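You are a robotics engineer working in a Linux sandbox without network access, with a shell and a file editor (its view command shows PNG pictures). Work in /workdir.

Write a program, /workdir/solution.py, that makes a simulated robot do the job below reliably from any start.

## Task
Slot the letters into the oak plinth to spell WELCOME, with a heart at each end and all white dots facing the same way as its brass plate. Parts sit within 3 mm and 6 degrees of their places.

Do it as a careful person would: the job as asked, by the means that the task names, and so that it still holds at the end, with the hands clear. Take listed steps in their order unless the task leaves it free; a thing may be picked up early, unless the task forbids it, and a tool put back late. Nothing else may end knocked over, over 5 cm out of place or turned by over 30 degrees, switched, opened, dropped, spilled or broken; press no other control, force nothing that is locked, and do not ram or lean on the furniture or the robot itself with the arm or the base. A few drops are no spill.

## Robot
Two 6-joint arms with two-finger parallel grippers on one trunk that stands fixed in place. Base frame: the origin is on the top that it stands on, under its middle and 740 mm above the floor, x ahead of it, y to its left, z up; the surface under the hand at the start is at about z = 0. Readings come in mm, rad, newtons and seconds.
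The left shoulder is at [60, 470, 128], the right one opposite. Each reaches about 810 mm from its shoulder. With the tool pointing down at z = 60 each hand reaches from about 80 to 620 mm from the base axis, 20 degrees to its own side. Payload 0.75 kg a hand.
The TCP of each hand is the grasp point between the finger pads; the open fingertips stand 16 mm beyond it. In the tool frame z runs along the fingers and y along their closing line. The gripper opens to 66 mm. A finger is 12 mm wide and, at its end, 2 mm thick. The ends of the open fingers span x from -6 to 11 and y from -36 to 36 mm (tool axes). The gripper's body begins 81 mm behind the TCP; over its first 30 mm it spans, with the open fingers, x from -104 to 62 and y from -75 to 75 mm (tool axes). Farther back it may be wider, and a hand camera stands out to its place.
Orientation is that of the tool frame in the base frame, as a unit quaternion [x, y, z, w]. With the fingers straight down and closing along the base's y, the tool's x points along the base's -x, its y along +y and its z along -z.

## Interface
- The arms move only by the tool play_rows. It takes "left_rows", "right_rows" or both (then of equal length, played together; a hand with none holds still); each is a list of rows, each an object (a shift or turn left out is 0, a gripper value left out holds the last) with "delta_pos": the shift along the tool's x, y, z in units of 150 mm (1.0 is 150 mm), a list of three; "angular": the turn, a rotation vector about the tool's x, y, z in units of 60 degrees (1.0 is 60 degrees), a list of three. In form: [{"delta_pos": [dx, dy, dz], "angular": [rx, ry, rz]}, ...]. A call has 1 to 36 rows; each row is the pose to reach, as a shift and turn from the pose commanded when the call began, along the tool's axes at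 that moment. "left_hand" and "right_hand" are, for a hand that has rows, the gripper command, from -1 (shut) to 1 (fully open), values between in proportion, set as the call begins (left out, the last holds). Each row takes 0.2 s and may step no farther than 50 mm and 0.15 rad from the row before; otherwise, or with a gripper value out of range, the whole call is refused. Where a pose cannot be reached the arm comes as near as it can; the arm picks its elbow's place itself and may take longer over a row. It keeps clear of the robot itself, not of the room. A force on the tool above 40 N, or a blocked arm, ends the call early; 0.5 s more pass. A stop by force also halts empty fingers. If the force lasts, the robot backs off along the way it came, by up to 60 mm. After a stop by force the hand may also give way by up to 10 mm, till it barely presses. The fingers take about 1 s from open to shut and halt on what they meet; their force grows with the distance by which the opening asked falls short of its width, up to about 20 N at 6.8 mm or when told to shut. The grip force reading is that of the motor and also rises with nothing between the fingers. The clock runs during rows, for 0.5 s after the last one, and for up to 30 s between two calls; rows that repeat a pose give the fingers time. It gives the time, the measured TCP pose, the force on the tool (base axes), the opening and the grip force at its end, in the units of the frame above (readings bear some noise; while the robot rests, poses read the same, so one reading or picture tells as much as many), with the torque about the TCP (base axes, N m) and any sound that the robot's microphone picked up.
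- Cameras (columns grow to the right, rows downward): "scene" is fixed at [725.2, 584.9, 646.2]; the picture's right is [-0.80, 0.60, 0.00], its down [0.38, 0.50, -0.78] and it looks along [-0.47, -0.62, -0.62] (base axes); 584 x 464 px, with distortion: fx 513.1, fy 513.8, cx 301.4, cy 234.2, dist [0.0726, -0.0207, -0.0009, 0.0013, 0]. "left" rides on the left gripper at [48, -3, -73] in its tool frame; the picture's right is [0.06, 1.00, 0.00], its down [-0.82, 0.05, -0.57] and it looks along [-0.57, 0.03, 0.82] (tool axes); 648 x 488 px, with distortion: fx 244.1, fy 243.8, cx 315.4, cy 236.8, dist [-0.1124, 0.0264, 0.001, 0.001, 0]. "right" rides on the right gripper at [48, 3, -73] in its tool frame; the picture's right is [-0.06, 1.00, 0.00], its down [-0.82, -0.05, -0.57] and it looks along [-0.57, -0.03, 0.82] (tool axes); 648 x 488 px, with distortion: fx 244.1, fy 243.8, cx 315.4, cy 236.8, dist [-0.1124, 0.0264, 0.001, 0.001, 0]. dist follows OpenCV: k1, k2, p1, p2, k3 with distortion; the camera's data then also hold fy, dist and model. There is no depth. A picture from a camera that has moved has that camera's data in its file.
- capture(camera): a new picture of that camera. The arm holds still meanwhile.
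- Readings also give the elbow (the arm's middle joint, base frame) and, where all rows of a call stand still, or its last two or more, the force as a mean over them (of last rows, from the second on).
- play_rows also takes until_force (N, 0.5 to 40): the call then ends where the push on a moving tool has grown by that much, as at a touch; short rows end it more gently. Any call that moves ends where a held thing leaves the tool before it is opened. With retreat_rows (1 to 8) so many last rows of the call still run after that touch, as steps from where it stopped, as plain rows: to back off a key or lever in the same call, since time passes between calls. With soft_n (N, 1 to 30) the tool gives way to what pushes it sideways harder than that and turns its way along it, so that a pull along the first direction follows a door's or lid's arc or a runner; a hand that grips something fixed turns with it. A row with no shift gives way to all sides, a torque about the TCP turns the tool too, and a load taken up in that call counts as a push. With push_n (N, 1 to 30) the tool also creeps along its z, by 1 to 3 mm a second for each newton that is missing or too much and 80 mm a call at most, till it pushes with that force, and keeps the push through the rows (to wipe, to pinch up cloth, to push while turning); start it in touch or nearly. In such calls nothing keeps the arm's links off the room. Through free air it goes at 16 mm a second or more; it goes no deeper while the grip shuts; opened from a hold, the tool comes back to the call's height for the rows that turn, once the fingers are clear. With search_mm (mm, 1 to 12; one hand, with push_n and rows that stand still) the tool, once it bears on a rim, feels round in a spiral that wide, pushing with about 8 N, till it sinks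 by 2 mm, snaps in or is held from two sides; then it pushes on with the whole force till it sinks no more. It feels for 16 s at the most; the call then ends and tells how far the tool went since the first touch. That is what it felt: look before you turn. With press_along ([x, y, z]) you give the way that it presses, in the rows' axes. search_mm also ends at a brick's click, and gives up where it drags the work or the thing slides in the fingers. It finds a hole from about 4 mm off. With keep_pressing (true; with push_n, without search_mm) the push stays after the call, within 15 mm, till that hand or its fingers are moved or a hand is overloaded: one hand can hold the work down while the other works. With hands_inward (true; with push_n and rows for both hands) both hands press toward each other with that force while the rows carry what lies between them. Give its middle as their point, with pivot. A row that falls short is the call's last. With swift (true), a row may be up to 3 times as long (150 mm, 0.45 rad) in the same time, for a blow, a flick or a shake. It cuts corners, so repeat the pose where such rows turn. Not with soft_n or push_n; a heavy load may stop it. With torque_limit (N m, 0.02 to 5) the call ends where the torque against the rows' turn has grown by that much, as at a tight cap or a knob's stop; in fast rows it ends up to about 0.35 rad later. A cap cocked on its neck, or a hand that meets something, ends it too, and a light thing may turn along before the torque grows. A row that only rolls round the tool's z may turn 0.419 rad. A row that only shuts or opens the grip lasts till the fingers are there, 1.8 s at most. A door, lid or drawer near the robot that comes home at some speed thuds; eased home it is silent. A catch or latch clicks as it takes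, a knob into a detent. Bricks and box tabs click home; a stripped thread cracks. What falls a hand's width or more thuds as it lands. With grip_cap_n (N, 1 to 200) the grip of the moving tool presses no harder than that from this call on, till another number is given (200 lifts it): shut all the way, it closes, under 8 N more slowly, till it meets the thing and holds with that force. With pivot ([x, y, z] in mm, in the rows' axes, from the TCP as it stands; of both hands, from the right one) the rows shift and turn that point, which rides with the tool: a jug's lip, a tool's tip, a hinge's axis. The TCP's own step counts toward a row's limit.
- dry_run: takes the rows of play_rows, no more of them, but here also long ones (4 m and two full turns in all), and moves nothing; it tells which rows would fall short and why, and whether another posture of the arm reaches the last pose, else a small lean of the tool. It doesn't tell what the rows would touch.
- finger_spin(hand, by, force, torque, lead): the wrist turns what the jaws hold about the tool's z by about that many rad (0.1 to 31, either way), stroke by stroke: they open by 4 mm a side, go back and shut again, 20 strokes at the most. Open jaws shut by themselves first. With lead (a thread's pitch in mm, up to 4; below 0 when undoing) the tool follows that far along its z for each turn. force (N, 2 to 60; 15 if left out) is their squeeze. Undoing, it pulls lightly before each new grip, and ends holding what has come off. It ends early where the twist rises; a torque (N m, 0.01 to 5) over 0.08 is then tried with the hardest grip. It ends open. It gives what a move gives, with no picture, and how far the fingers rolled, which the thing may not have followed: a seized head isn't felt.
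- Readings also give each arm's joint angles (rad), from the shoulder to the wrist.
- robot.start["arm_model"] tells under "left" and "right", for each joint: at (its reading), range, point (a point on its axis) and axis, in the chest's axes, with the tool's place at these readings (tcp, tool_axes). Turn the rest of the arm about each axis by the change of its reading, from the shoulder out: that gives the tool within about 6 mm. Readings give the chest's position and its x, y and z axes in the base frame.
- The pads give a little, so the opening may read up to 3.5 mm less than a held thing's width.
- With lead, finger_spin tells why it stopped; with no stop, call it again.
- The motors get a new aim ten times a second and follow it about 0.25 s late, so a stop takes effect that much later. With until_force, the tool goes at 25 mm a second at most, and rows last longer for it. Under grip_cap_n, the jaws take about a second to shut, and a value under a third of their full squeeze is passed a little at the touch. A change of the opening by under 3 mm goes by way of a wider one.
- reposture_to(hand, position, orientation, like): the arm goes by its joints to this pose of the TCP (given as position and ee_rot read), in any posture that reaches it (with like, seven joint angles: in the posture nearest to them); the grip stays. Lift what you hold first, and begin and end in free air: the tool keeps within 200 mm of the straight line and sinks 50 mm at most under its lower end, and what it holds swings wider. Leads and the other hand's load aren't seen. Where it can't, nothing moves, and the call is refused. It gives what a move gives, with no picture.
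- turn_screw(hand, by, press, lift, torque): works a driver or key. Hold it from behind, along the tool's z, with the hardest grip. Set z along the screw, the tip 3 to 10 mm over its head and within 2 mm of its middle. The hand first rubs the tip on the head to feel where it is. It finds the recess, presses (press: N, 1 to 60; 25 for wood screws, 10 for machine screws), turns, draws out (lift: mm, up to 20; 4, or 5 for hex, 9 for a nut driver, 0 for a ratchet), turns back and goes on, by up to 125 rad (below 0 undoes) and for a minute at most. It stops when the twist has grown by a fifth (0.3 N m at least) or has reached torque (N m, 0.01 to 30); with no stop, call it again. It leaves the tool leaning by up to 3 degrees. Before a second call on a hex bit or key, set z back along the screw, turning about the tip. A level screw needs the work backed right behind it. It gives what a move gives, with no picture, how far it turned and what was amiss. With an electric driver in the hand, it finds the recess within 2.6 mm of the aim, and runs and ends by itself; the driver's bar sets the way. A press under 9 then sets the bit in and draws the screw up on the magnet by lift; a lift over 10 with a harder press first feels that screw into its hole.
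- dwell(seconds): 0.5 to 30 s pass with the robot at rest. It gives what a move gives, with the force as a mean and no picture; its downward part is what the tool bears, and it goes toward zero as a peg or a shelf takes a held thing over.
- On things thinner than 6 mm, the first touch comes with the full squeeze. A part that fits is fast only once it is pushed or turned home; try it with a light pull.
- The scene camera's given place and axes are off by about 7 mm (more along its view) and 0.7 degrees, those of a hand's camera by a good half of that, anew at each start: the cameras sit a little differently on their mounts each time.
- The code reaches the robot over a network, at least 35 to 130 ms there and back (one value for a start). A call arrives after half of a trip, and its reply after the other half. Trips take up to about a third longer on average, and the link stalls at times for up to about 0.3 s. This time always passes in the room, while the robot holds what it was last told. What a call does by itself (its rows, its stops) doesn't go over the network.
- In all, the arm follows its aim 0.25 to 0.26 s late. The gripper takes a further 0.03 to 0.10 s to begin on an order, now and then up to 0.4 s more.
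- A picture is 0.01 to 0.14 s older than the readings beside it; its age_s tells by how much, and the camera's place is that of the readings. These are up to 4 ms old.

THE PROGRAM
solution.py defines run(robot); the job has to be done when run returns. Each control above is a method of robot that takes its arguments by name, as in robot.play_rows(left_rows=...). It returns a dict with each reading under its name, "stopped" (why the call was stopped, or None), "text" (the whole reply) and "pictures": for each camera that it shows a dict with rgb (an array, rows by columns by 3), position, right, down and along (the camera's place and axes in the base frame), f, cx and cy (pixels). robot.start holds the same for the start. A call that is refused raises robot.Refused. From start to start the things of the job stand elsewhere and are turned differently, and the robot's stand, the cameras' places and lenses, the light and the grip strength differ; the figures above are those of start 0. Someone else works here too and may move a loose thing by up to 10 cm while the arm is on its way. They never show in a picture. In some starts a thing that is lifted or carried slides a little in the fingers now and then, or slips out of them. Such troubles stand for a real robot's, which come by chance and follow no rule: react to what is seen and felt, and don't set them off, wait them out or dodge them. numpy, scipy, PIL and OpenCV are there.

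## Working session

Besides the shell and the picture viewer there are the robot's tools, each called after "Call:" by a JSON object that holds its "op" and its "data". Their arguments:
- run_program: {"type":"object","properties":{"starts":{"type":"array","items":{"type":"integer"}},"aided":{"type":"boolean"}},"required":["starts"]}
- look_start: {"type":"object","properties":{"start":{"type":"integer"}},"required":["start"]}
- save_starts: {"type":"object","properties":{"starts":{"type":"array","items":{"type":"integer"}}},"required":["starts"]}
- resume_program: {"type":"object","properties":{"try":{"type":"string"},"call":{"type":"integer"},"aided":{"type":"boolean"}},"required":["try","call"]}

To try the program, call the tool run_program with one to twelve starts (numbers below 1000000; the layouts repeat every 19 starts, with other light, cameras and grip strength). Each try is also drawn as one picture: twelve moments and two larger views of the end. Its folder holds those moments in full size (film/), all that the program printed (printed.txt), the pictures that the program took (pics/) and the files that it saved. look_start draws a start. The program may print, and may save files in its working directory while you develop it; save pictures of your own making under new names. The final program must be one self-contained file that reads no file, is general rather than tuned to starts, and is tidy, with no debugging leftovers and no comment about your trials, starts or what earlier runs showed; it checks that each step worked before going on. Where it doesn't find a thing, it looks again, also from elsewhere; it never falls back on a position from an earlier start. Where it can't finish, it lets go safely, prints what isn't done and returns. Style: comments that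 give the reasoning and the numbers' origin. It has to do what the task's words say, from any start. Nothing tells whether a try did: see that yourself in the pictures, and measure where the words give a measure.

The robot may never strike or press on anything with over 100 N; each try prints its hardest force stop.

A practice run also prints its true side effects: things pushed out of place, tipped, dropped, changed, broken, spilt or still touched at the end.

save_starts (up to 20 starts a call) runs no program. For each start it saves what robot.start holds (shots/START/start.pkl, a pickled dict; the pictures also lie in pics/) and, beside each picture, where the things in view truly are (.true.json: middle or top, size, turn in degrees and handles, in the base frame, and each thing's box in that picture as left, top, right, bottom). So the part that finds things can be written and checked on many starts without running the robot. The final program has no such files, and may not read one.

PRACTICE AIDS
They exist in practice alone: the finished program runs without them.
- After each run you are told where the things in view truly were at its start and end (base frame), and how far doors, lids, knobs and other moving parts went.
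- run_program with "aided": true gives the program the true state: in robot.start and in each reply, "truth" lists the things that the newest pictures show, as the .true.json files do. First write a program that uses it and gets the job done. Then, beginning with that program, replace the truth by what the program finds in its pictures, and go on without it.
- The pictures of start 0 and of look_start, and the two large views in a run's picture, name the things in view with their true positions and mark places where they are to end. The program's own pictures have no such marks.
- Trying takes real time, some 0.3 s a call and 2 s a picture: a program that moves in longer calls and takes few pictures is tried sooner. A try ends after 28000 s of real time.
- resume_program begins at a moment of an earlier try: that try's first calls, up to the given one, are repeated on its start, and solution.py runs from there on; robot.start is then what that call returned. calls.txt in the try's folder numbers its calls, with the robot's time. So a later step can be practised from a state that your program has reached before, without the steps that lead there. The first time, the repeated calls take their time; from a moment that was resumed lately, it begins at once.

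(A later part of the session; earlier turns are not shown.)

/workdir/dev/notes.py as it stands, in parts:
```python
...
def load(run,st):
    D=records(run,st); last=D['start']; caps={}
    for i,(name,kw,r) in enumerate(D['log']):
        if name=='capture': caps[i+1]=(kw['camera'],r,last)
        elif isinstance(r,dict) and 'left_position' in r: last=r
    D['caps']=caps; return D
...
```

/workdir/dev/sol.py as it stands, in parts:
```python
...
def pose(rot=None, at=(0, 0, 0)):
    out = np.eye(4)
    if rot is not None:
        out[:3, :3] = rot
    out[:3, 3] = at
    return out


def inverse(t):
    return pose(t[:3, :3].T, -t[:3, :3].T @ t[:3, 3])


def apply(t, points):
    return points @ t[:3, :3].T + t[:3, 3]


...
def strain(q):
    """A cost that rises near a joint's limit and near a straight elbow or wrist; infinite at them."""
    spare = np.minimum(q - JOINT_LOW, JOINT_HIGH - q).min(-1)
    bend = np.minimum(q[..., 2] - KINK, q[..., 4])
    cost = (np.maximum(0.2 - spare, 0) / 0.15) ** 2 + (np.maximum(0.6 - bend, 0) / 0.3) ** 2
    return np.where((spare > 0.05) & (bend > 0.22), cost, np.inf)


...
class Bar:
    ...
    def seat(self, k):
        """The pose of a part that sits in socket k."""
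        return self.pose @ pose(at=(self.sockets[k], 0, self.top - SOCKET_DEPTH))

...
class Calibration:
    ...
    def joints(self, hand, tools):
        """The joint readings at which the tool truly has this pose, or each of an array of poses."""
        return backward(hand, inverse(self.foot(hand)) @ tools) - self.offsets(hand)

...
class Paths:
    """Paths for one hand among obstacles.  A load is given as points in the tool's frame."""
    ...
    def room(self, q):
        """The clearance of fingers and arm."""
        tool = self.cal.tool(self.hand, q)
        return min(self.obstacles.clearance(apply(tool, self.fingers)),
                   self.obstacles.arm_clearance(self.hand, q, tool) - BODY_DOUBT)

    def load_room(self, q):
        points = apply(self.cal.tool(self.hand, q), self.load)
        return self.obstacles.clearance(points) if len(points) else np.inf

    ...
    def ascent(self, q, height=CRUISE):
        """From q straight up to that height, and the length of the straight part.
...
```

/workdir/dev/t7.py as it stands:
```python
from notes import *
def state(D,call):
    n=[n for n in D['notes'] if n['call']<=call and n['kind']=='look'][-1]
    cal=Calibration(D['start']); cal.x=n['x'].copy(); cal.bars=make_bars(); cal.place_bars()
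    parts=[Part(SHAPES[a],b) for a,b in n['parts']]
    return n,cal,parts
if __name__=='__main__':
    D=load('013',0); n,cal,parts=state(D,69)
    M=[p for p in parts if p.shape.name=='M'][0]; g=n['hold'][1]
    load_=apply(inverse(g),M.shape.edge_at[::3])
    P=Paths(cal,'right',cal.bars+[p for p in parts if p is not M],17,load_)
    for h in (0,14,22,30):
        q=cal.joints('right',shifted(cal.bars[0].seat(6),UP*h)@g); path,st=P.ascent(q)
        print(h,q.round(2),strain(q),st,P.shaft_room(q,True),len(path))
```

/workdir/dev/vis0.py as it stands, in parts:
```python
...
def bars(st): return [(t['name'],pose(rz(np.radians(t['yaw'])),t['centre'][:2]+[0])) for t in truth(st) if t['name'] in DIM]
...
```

```bash
cd /workdir/dev; cat > t8.py <<'E'
from t7 import *
for run,st,call,k in (('014',4,135,5),('014',5,395,4)):
    D=load(run,st); n,cal,parts=state(D,call); name,g,hand=n['hold']
    M=max([p for p in parts if p.shape.name==name],key=lambda p:p.pose[2,3])
    load_=apply(inverse(g),M.shape.edge_at[::3])
    for op in (17,34):
        P=Paths(cal,hand,cal.bars+[p for p in parts if p is not M],op,load_)
        q=cal.joints(hand,cal.bars[0].seat(k)@g); path,s=P.ascent(q)
        print(st,op,q.round(2),strain(q),s,[round(P.room(q),1) for q in path],[round(P.load_room(q),1) for q in path])
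E
python3 t8.py; cd ..; grep "  note\|FEEL\|PICK" runs/014_start5/log.txt | cut -c1-110 | head -24;  grep -B3 -A3 "PUT again" runs/014_start4/log.txt | grep -v look | cut -c1-150 | sed -n 7,22p
```

```text
4 17 [0.75 0.68 1.31 0.76 0.74 1.75] 0.0 inf [np.float64(0.5), np.float64(0.5), np.float64(0.5), np.float64(0.5), np.float64(3.3), np.float64(12.3), np.float64(20.8), np.float64(29.4), np.float64(36.0), np.float64(36.0), np.float64(36.0), np.float64(36.0)] [np.float64(-11.5), np.float64(-1.5), np.float64(8.5), np.float64(8.5), np.float64(8.5), np.float64(8.5), np.float64(8.5), np.float64(10.3), np.float64(18.0), np.float64(24.1), np.float64(31.5), np.float64(40.0)]
4 34 [0.75 0.68 1.31 0.76 0.74 1.75] 0.0 inf [np.float64(7.5), np.float64(9.0), np.float64(9.0), np.float64(9.0), np.float64(9.6), np.float64(14.7), np.float64(22.3), np.float64(30.4), np.float64(36.0), np.float64(36.0), np.float64(36.0), np.float64(36.0)] [np.float64(-11.5), np.float64(-1.5), np.float64(8.5), np.float64(8.5), np.float64(8.5), np.float64(8.5), np.float64(8.5), np.float64(10.3), np.float64(18.0), np.float64(24.1), np.float64(31.5), np.float64(40.0)]
[46] PICK E->7 left A pad [-11.   0.  45.] x [-0.9  0.   0.5] lean 30>30 cost 3.2 SEAT
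[54]   note [ 1.9 -0.1  1.2 -0.1 -1.   0. ] share 0.81 TRUTH d [ 2.2 -3.  -0. ] dyaw 0.8 tilt 0 (est 0.2)
[68]   FEEL ['the left tool went since the first touch: [-2.1, 0.6, -12.4]']
[76] PICK M->6 right A pad [-1.  0. 43.] x [0.7 0.  0.7] lean 45>45 cost 4.3 SEAT
[83]   note [-0.6 -0.   0.8 -0.4  0.  -0.2] share 0.90 TRUTH d [ 3.8 -2.4  0.2] dyaw -0.1 tilt 0 (est 0.6)
[94]   FEEL ['he right tool went since the first touch: [-0.5, 0.6, -12.1]']
[98] PICK heart->8 left A pad [-1.  0. 41.] x [-1.   0.   0.3] lean 15>15 cost 1.0 SEAT
[107]   note [-0.1  0.2  0.9  0.2  0.7  0. ] share 0.83 TRUTH d [ 2.7 -1.6 -0.2] dyaw 0.3 tilt 1 (est 0.4)
[118]   FEEL ['the left tool went since the first touch: [-2.2, 0.6, -12.6]']
[126] PICK O->5 right A pad [-15.   0.  37.] x [0.9 0.  0.5] lean 30>30 cost 2.7 SEAT
[133]   note [-3.8  0.2  0.6 -0.   3.9  0.2] share 0.89 TRUTH d [ 2.8 -2.4 -0.4] dyaw 0.2 tilt 1 (est 0.7)
[145]   FEEL ['he right tool went since the first touch: [0.0, -1.7, -13.8]']
[149] PICK C->4 right A pad [13.  0. 29.] x [1.  0.  0.3] lean 15>15 cost 4.0 SEAT
[155]   note [ 1.5  0.   0.5 -0.2 -2.6  0.8] share 0.83 TRUTH d [ 2.4 -2.8 -0.5] dyaw -0.4 tilt 0 (est 0.5)
[167]   FEEL ['he right tool went since the first touch: [-2.3, -2.3, -0.8]']
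[171] PICK heart->0 right A pad [13.  0. 37.] x [-1.   0.   0.3] lean 15>15 cost 1.7 SEAT
[178]   note [ 0.2  0.1  0.   0.4  0.4 -0.2] share 0.92 TRUTH d [ 3.2 -3.  -0.3] dyaw 0.8 tilt 0 (est 0.1)
[190]   FEEL ['e right tool went since the first touch: [-5.4, -1.8, -12.6]']
[196] PICK L->3 left B pad [-12.9   4.   65. ] x [ 0.   0.7 -0.7] lean 45>45 cost 11.2 [290.   0.   0.] yaw -4
[206]   note [-0.7  1.7  1.6  2.   0.7  0.3] share 0.84 TRUTH d [ 2.1 -2.7  0.8] dyaw -0.6 tilt 90 (est 89.7)
[219] PICK L->3 right A pad [-13.   0.  27.] x [1. 0. 0.] lean 0>0 cost 1.7 SEAT
[225]   note [-0.8  0.4  0.7 -0.5  0.5  0.4] share 0.93 TRUTH d [ 2.8 -2.2  0.9] dyaw -0.2 tilt 0 (est 0.4)
[239]   FEEL ['e right tool went since the first touch: [-5.2, -1.6, -13.4]']
[243] PICK W->1 left A pad [ 9.  0. 31.] x [ 0.5  0.  -0.9] lean 28>60 cost 9.5 [290.   0.   0.] yaw 60 up [  
[109]   MEASURED [-1.2 -1.  -0.7 -1.   1.9 -0. ] pad [-15.3  -0.1  67.8]
[109] PUT again [142.1 -32.1  25.1] yaw 135 up [-100    0   -6] cost 10.0
[111]   check [-0.2  0.  -0.3 -0.1  0.2  0. ] share 0.95/0.93 TRUTH d [4.8 4.  0.2] dyaw -8.2 tilt 93 (est 93.4)
--
[135]   note [-2.9  0.4 -0.2  0.3  3.1 -0. ] share 0.93 TRUTH d [4.7 2.9 0.5] dyaw -0.1 tilt 43 (est 45.1)
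[135]   MEASURED [-0.7  0.2  2.3  0.1  0.3 -0.1] pad [-13.7  -0.2  37. ]
[135] PUT again SEAT cost 2.8
[135] SETBACK the way down is not clear
[141]   note [-2.8  0.2 -0.1  0.2  2.9  0.1] share 0.93 TRUTH d [ 5.5  4.9 -0.3] dyaw -0.4 tilt 43 (est 45.5)
[141]   MEASURED [-0.3  0.2 -0.1  0.2  0.3 -0. ] pad [-13.6  -0.3  37. ]
[141] PUT again SEAT cost 2.8
[141] SETBACK the way down is not clear
[147]   note [-3.6  0.3  0.   0.3  3.5  0.2] share 0.93 TRUTH d [5.4 4.1 3. ] dyaw -0.3 tilt 43 (est 44.2)
[147]   MEASURED [ 1.4 -0.4  0.1 -0.3 -1.3 -0.1] pad [-14.2  -0.1  37.3]
[147] PUT again [170.   0.   0.] yaw 180 up [  0   0 100] cost 8.4
[149]   check [ 1.3  0.1  0.4  0.1 -1.7  0.1] share 0.93/0.93 TRUTH d [ 5.3  3.3 -0.8] dyaw 0.1 tilt 1 (est 0.2)Traceback (most recent call last):
  File "/workdir/dev/t8.py", line 3, in <module>
    D=load(run,st); n,cal,parts=state(D,call); name,g,hand=n['hold']
  File "/workdir/dev/notes.py", line 3, in load
    D=records(run,st); last=D['start']; caps={}
  File "/workdir/dev/replay.py", line 11, in records
    assert files[k].endswith(c+'.png'),(files[k],c); p['file']=files[k]; k+=1
           ~~~~~~~~~~~~~~~~~^^^^^^^^^^
AssertionError: ('/workdir/runs/014_start5/pics/1002_left.png', 'right')
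```

```bash
cd /workdir; ls; wc -l src/*.py; cat build.sh; cat ed.py; cat src/10_geometry.py src/20_kinematics.py src/25_arm.py
```

```text
build.sh
dev
ed.py
mont.py
pics
runs
shots
solution.py
src
start0
v
    91 src/10_geometry.py
    74 src/20_kinematics.py
   128 src/25_arm.py
   206 src/30_shapes.py
   175 src/40_view.py
   317 src/50_map.py
   103 src/60_fit.py
   228 src/65_parts.py
    63 src/70_room.py
    80 src/72_grasps.py
    52 src/74_held.py
    67 src/75_paths.py
   143 src/80_plan.py
    82 src/84_mover.py
   160 src/86_scout.py
   124 src/88_handler.py
   128 src/90_job.py
  2221 total
#!/bin/bash
# build.sh        -> final solution.py ; build.sh dev -> with the logging hooks appended
cd /workdir; cat src/*.py > dev/sol.py
if [ "$1" = dev ]; then cat dev/sol.py dev/hooks.py > solution.py; elif [ "$1" = final ]; then cp dev/sol.py solution.py; fi
def sub(f, *pairs):
    p='/workdir/'+f if '/' in f else __import__('glob').glob(f'/workdir/src/{f}*')[0]; s=open(p).read()
    for a,b in zip(pairs[::2],pairs[1::2]):
        assert s.count(a)==1,(f,s.count(a),a); s=s.replace(a,b)
    open(p,'w').write(s)
def span(f,a,b,new):
    p=__import__('glob').glob(f'/workdir/src/{f}*')[0]; s=open(p).read()
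    i=s.index(a); j=s.index(b,i) if b else len(s); open(p,'w').write(s[:i]+new+s[j:])
import itertools
from collections import Counter, namedtuple

import cv2
import numpy as np
from scipy import ndimage
from scipy.spatial.transform import Rotation

# ---------------------------------------------------------------------------
# Rigid motions.  Lengths are in mm, angles in rad, poses are 4 x 4 matrices.
# ---------------------------------------------------------------------------

DEG = np.pi / 180
UP = np.array([0.0, 0.0, 1.0])


def rot_x(a):
    c, s = np.cos(a), np.sin(a)
    return np.array([[1.0, 0, 0], [0, c, -s], [0, s, c]])


def rot_y(a):
    c, s = np.cos(a), np.sin(a)
    return np.array([[c, 0, s], [0, 1.0, 0], [-s, 0, c]])


def rot_z(a):
    c, s = np.cos(a), np.sin(a)
    return np.array([[c, -s, 0], [s, c, 0], [0, 0, 1.0]])


def pose(rot=None, at=(0, 0, 0)):
    out = np.eye(4)
    if rot is not None:
        out[:3, :3] = rot
    out[:3, 3] = at
    return out


def inverse(t):
    return pose(t[:3, :3].T, -t[:3, :3].T @ t[:3, 3])


def apply(t, points):
    return points @ t[:3, :3].T + t[:3, 3]


def shifted(t, by):
    return pose(t[:3, :3], t[:3, 3] + by)


def from_twist(x):
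    """The pose of a shift x[:3] and a rotation vector x[3:]."""
    return pose(cv2.Rodrigues(np.array(x[3:], float))[0], x[:3])


def to_twist(t):
    return np.r_[t[:3, 3], Rotation.from_matrix(t[:3, :3]).as_rotvec()]


def gap(a, b):
    """Distance and angle between two poses."""
    cos = (np.sum(a[:3, :3] * b[:3, :3]) - 1) / 2
    return np.linalg.norm(a[:3, 3] - b[:3, 3]), np.arccos(np.clip(cos, -1, 1))


def between(a, b, share):
    return a @ from_twist(share * to_twist(inverse(a) @ b))


def adjoint(t):
    """Takes a small twist given in the frame t to the frame in which t is given."""
    rot = t[:3, :3]
    out = np.zeros((6, 6))
    out[:3, :3] = out[3:, 3:] = rot
    out[:3, 3:] = np.cross(t[:3, 3], rot.T).T
    return out


def unit(v):
    return v / np.maximum(np.linalg.norm(v, axis=-1, keepdims=True), 1e-9)


def heading(t):
    return np.arctan2(t[1, 0], t[0, 0])


def wrap(a):
    return (a + np.pi) % (2 * np.pi) - np.pi


# ---------------------------------------------------------------------------
# Arm kinematics.  The lengths and limits are those of robot.start["arm_model"];
# its third joint is a dummy and is left out.  The left arm mirrors the right.
# ---------------------------------------------------------------------------

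HANDS = ("right", "left")
MIRROR = {"right": 1.0, "left": -1.0}
SHOULDER = {"right": np.array([60.0, -470.0, 128.0]), "left": np.array([60.0, 470.0, 128.0])}
UPPER_ARM = np.array([59.55, 0.0, 300.0])
KINK = np.arctan2(UPPER_ARM[0], UPPER_ARM[2])
FOREARM = 300.0
WRIST_TO_TCP = 199.8
JOINT_LOW = np.array([-3.054, -1.815, 0.035, -3.054, -1.832, -3.054])
JOINT_HIGH = np.array([3.054, 1.221, 3.106, 3.054, 2.199, 3.054])
REAL_JOINTS = [0, 1, 3, 4, 5, 6]


def other(hand):
    return HANDS[hand == "right"]


def chain(hand, q):
    """The tool's pose, and a point on each joint's axis and that axis."""
    side, shoulder = MIRROR[hand], SHOULDER[hand]
    waist = rot_z(side * q[0])
    upper = waist @ rot_y(q[1])
    elbow = shoulder + upper @ UPPER_ARM
    fore = upper @ rot_y(q[2])
    wrist = elbow + FOREARM * fore[:, 2]
    rolled = fore @ rot_z(side * q[3])
    bent = rolled @ rot_y(q[4])
    tool = pose(bent @ rot_z(side * q[5]), wrist + WRIST_TO_TCP * bent[:, 2])
    points = np.array([shoulder, shoulder, elbow, wrist, wrist, wrist])
    axes = np.array([side * UP, waist[:, 1], waist[:, 1], side * fore[:, 2], rolled[:, 1], side * bent[:, 2]])
    return tool, points, axes


def forward(hand, q):
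    return chain(hand, q)[0]


def jacobian(hand, q):
    """The tool's pose, and its twist in its own axes for a turn of each joint."""
    tool, points, axes = chain(hand, q)
    rot = tool[:3, :3]
    return tool, np.c_[np.cross(axes, tool[:3, 3] - points) @ rot, axes @ rot].T


def backward(hand, tools):
    """Joint angles for one tool pose or an array of them, elbow up and wrist bent down; NaN where it is too far."""
    side = MIRROR[hand]
    x, y, z = np.moveaxis(tools[..., :3, 3] - WRIST_TO_TCP * tools[..., :3, 2] - SHOULDER[hand], -1, 0)
    upper = np.linalg.norm(UPPER_ARM)
    cos = (x * x + y * y + z * z - upper ** 2 - FOREARM ** 2) / (2 * upper * FOREARM)
    fold = np.arccos(np.where(np.abs(cos) < 1, cos, np.nan))
    waist = np.arctan2(y, x)
    lift = np.arctan2(np.hypot(x, y), z) - np.arctan2(FOREARM * np.sin(fold), upper + FOREARM * cos) - KINK
    pitch = lift + fold + KINK
    along = np.stack([np.cos(waist) * np.sin(pitch), np.sin(waist) * np.sin(pitch), np.cos(pitch)], -1)
    across = np.stack([-np.sin(waist), np.cos(waist), 0 * waist], -1)
    rest = np.stack([np.cross(across, along), across, along], -2) @ tools[..., :3, :3]
    return np.stack([side * waist, lift, fold + KINK, side * np.arctan2(rest[..., 1, 2], rest[..., 0, 2]),
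                     np.arccos(np.clip(rest[..., 2, 2], -1, 1)),
                     side * np.arctan2(rest[..., 2, 1], -rest[..., 2, 0])], -1)


def strain(q):
    """A cost that rises near a joint's limit and near a straight elbow or wrist; infinite at them."""
    spare = np.minimum(q - JOINT_LOW, JOINT_HIGH - q).min(-1)
    bend = np.minimum(q[..., 2] - KINK, q[..., 4])
    cost = (np.maximum(0.2 - spare, 0) / 0.15) ** 2 + (np.maximum(0.6 - bend, 0) / 0.3) ** 2
    return np.where((spare > 0.05) & (bend > 0.22), cost, np.inf)


# ---------------------------------------------------------------------------
# Moving an arm
# ---------------------------------------------------------------------------

class Setback(Exception):
    """A step didn't work; the job goes on from a fresh look."""


class Arm:
    """Drives one arm to given joint readings.

    Friction lets each soft joint rest anywhere within a band round its aim, and the arm's weight
    shifts and widens that band.  So each joint is aimed beyond its goal by the edge of the band
    towards which it moves.
    """

    # Aim minus reading of a rising and of a falling joint (mrad), fitted to some hundred moves:
    # a fixed part, and a part for each metre of the gripper's lever about the joint.
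    EDGE = np.array([[3, 8.7, 8.5, 3.5, 3, 4], [-3, -4, -12.8, -3.5, -3, -3.5]]) / 1000
    EDGE_BY_LEVER = np.array([[0, -29, -23, -105, -85, 0], [0, -80, 0, -105, -85, 0]]) / 1000
    # The joints read in steps of 1.5 mrad.
    GRAIN = 0.0008

    def __init__(self, robot, hand):
        self.robot, self.hand = robot, hand
        # What the last moves have shown the edges to differ by.
        self.drift = np.zeros((2, 6))
        self.read(robot.start)
        self.aim = self.q

    def edges(self, q):
        tool, points, axes = chain(self.hand, q)
        levers = np.sum(np.cross(apply(tool, -110 * UP) - points, -UP) * axes, 1) / 1000
        return self.EDGE + self.EDGE_BY_LEVER * levers + self.drift

    def read(self, reply):
        self.q = np.array(reply[self.hand + "_joint angles"])[REAL_JOINTS]
        self.opening = reply[self.hand + "_opening"]
        self.grip = reply[self.hand + "_finger_force"]
        self.force = np.array(reply[self.hand + "_wrist_force"])

    def call(self, control, **arguments):
        try:
            reply = control(**arguments)
        except self.robot.Refused as refusal:
            raise Setback(f"a move was refused: {refusal}") from refusal
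        self.read(reply)
        return reply

    def sync(self):
        """Rows count from the commanded pose, which no reading tells; a move by joints sets it."""
        self.aim = self.q + self.edges(self.q).mean(0)
        tool = forward(self.hand, self.aim)
        self.call(self.robot.reposture_to, hand=self.hand, position=tool[:3, 3].tolist(),
                  orientation=Rotation.from_matrix(tool[:3, :3]).as_quat().tolist(),
                  like=np.insert(self.aim, 2, 0.0).tolist())

    def rows(self, aims):
        here = inverse(forward(self.hand, self.aim))
        twists = [to_twist(here @ forward(self.hand, aim)) for aim in aims]
        return {self.hand + "_rows": [{"delta_pos": (t[:3] / 150).tolist(), "angular": (t[3:] / (60 * DEG)).tolist()}
                                      for t in twists]}

    def play(self, aims, **options):
        """Plays aims, in as many calls as it takes to keep each under 36 rows and half a turn."""
        while aims:
            here = forward(self.hand, self.aim)
            count = next((k for k, aim in enumerate(aims) if k == 36 or gap(here, forward(self.hand, aim))[1] > 2.9),
                         len(aims))
            reply = self.call(self.robot.play_rows, **self.rows(aims[:count]), **options)
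            self.aim, aims = aims[count - 1], aims[count:]
            # No joint's band reaches farther than 0.05 rad.
            if reply["stopped"] or np.abs(self.aim - self.q).max() > 0.1:
                self.aim = self.q
                raise Setback(reply["stopped"] or "the arm fell short")

    def fingers(self, opening):
        self.play([self.aim], **{self.hand + "_hand": 2 * opening / FULL_OPENING - 1})

    def feel_for_hole(self):
        """Presses lightly down and feels round in a spiral."""
        down = -forward(self.hand, self.aim)[2, :3]
        self.call(self.robot.play_rows, **self.rows([self.aim]), push_n=8, search_mm=7, press_along=down.tolist())
        self.sync()

    def follow(self, path, step=45.0, learn=True):
        """Moves along a list of joint readings, by at most step (mm) a row."""
        self.drift *= np.exp(-np.abs(path[-1] - self.q).max() / 0.5)
        aims, q, joints = [self.aim], self.q, np.arange(6)
        falls, moved = np.zeros(6, int), np.zeros(6, bool)
        for goal in subdivide(self.hand, [self.q] + list(path), 10.0)[1:]:
            moves = np.abs(goal - q) > self.GRAIN
            falls, moved = np.where(moves, goal < q, falls), moved | moves
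            # A joint that turns back crosses its band before it moves.
            lead = self.edges(goal)[falls, joints]
            aims += [np.where(moves, q + lead, aims[-1]), np.where(moves, goal + lead, aims[-1])]
            q = np.where(moves, goal, q)
        self.play(paced(self.hand, aims, step))
        if learn:
            self.drift[falls, joints] += moved * 0.6 * (q - self.q).clip(-0.01, 0.01)


def lengths(hand, path):
    """The steps of a joint path in mm.  A row may go 50 mm or 0.15 rad, so a rad counts as 330 mm."""
    tools = [forward(hand, q) for q in path]
    steps = np.array([gap(a, b) for a, b in zip(tools, tools[1:])]) * [1, 330]
    return np.maximum(steps.max(1), 200 * np.abs(np.diff(path, axis=0)).max(1))


def subdivide(hand, path, step):
    """Fills a joint path in with points about step (mm) apart."""
    out = [path[0]]
    for a, b in zip(path, path[1:]):
        count = int(lengths(hand, np.linspace(a, b, 5)).sum() / step) + 1
        out += list(np.linspace(a, b, count + 1)[1:])
    return out


def paced(hand, path, step):
    """Rows along a joint path.  They shorten to 2 mm at its end, as the arm stops wide of a long row."""
    along = np.r_[0, np.cumsum(lengths(hand, path) + 1e-9)]
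    left = [0.0]
    while left[-1] < along[-1]:
        left.append(left[-1] + min(step, 2 + 0.45 * left[-1]))
    marks = along[-1] * (1 - np.array(left[-2::-1]) / left[-1])
    return list(np.array([np.interp(marks, along, joint) for joint in np.transpose(path)]).T)
```

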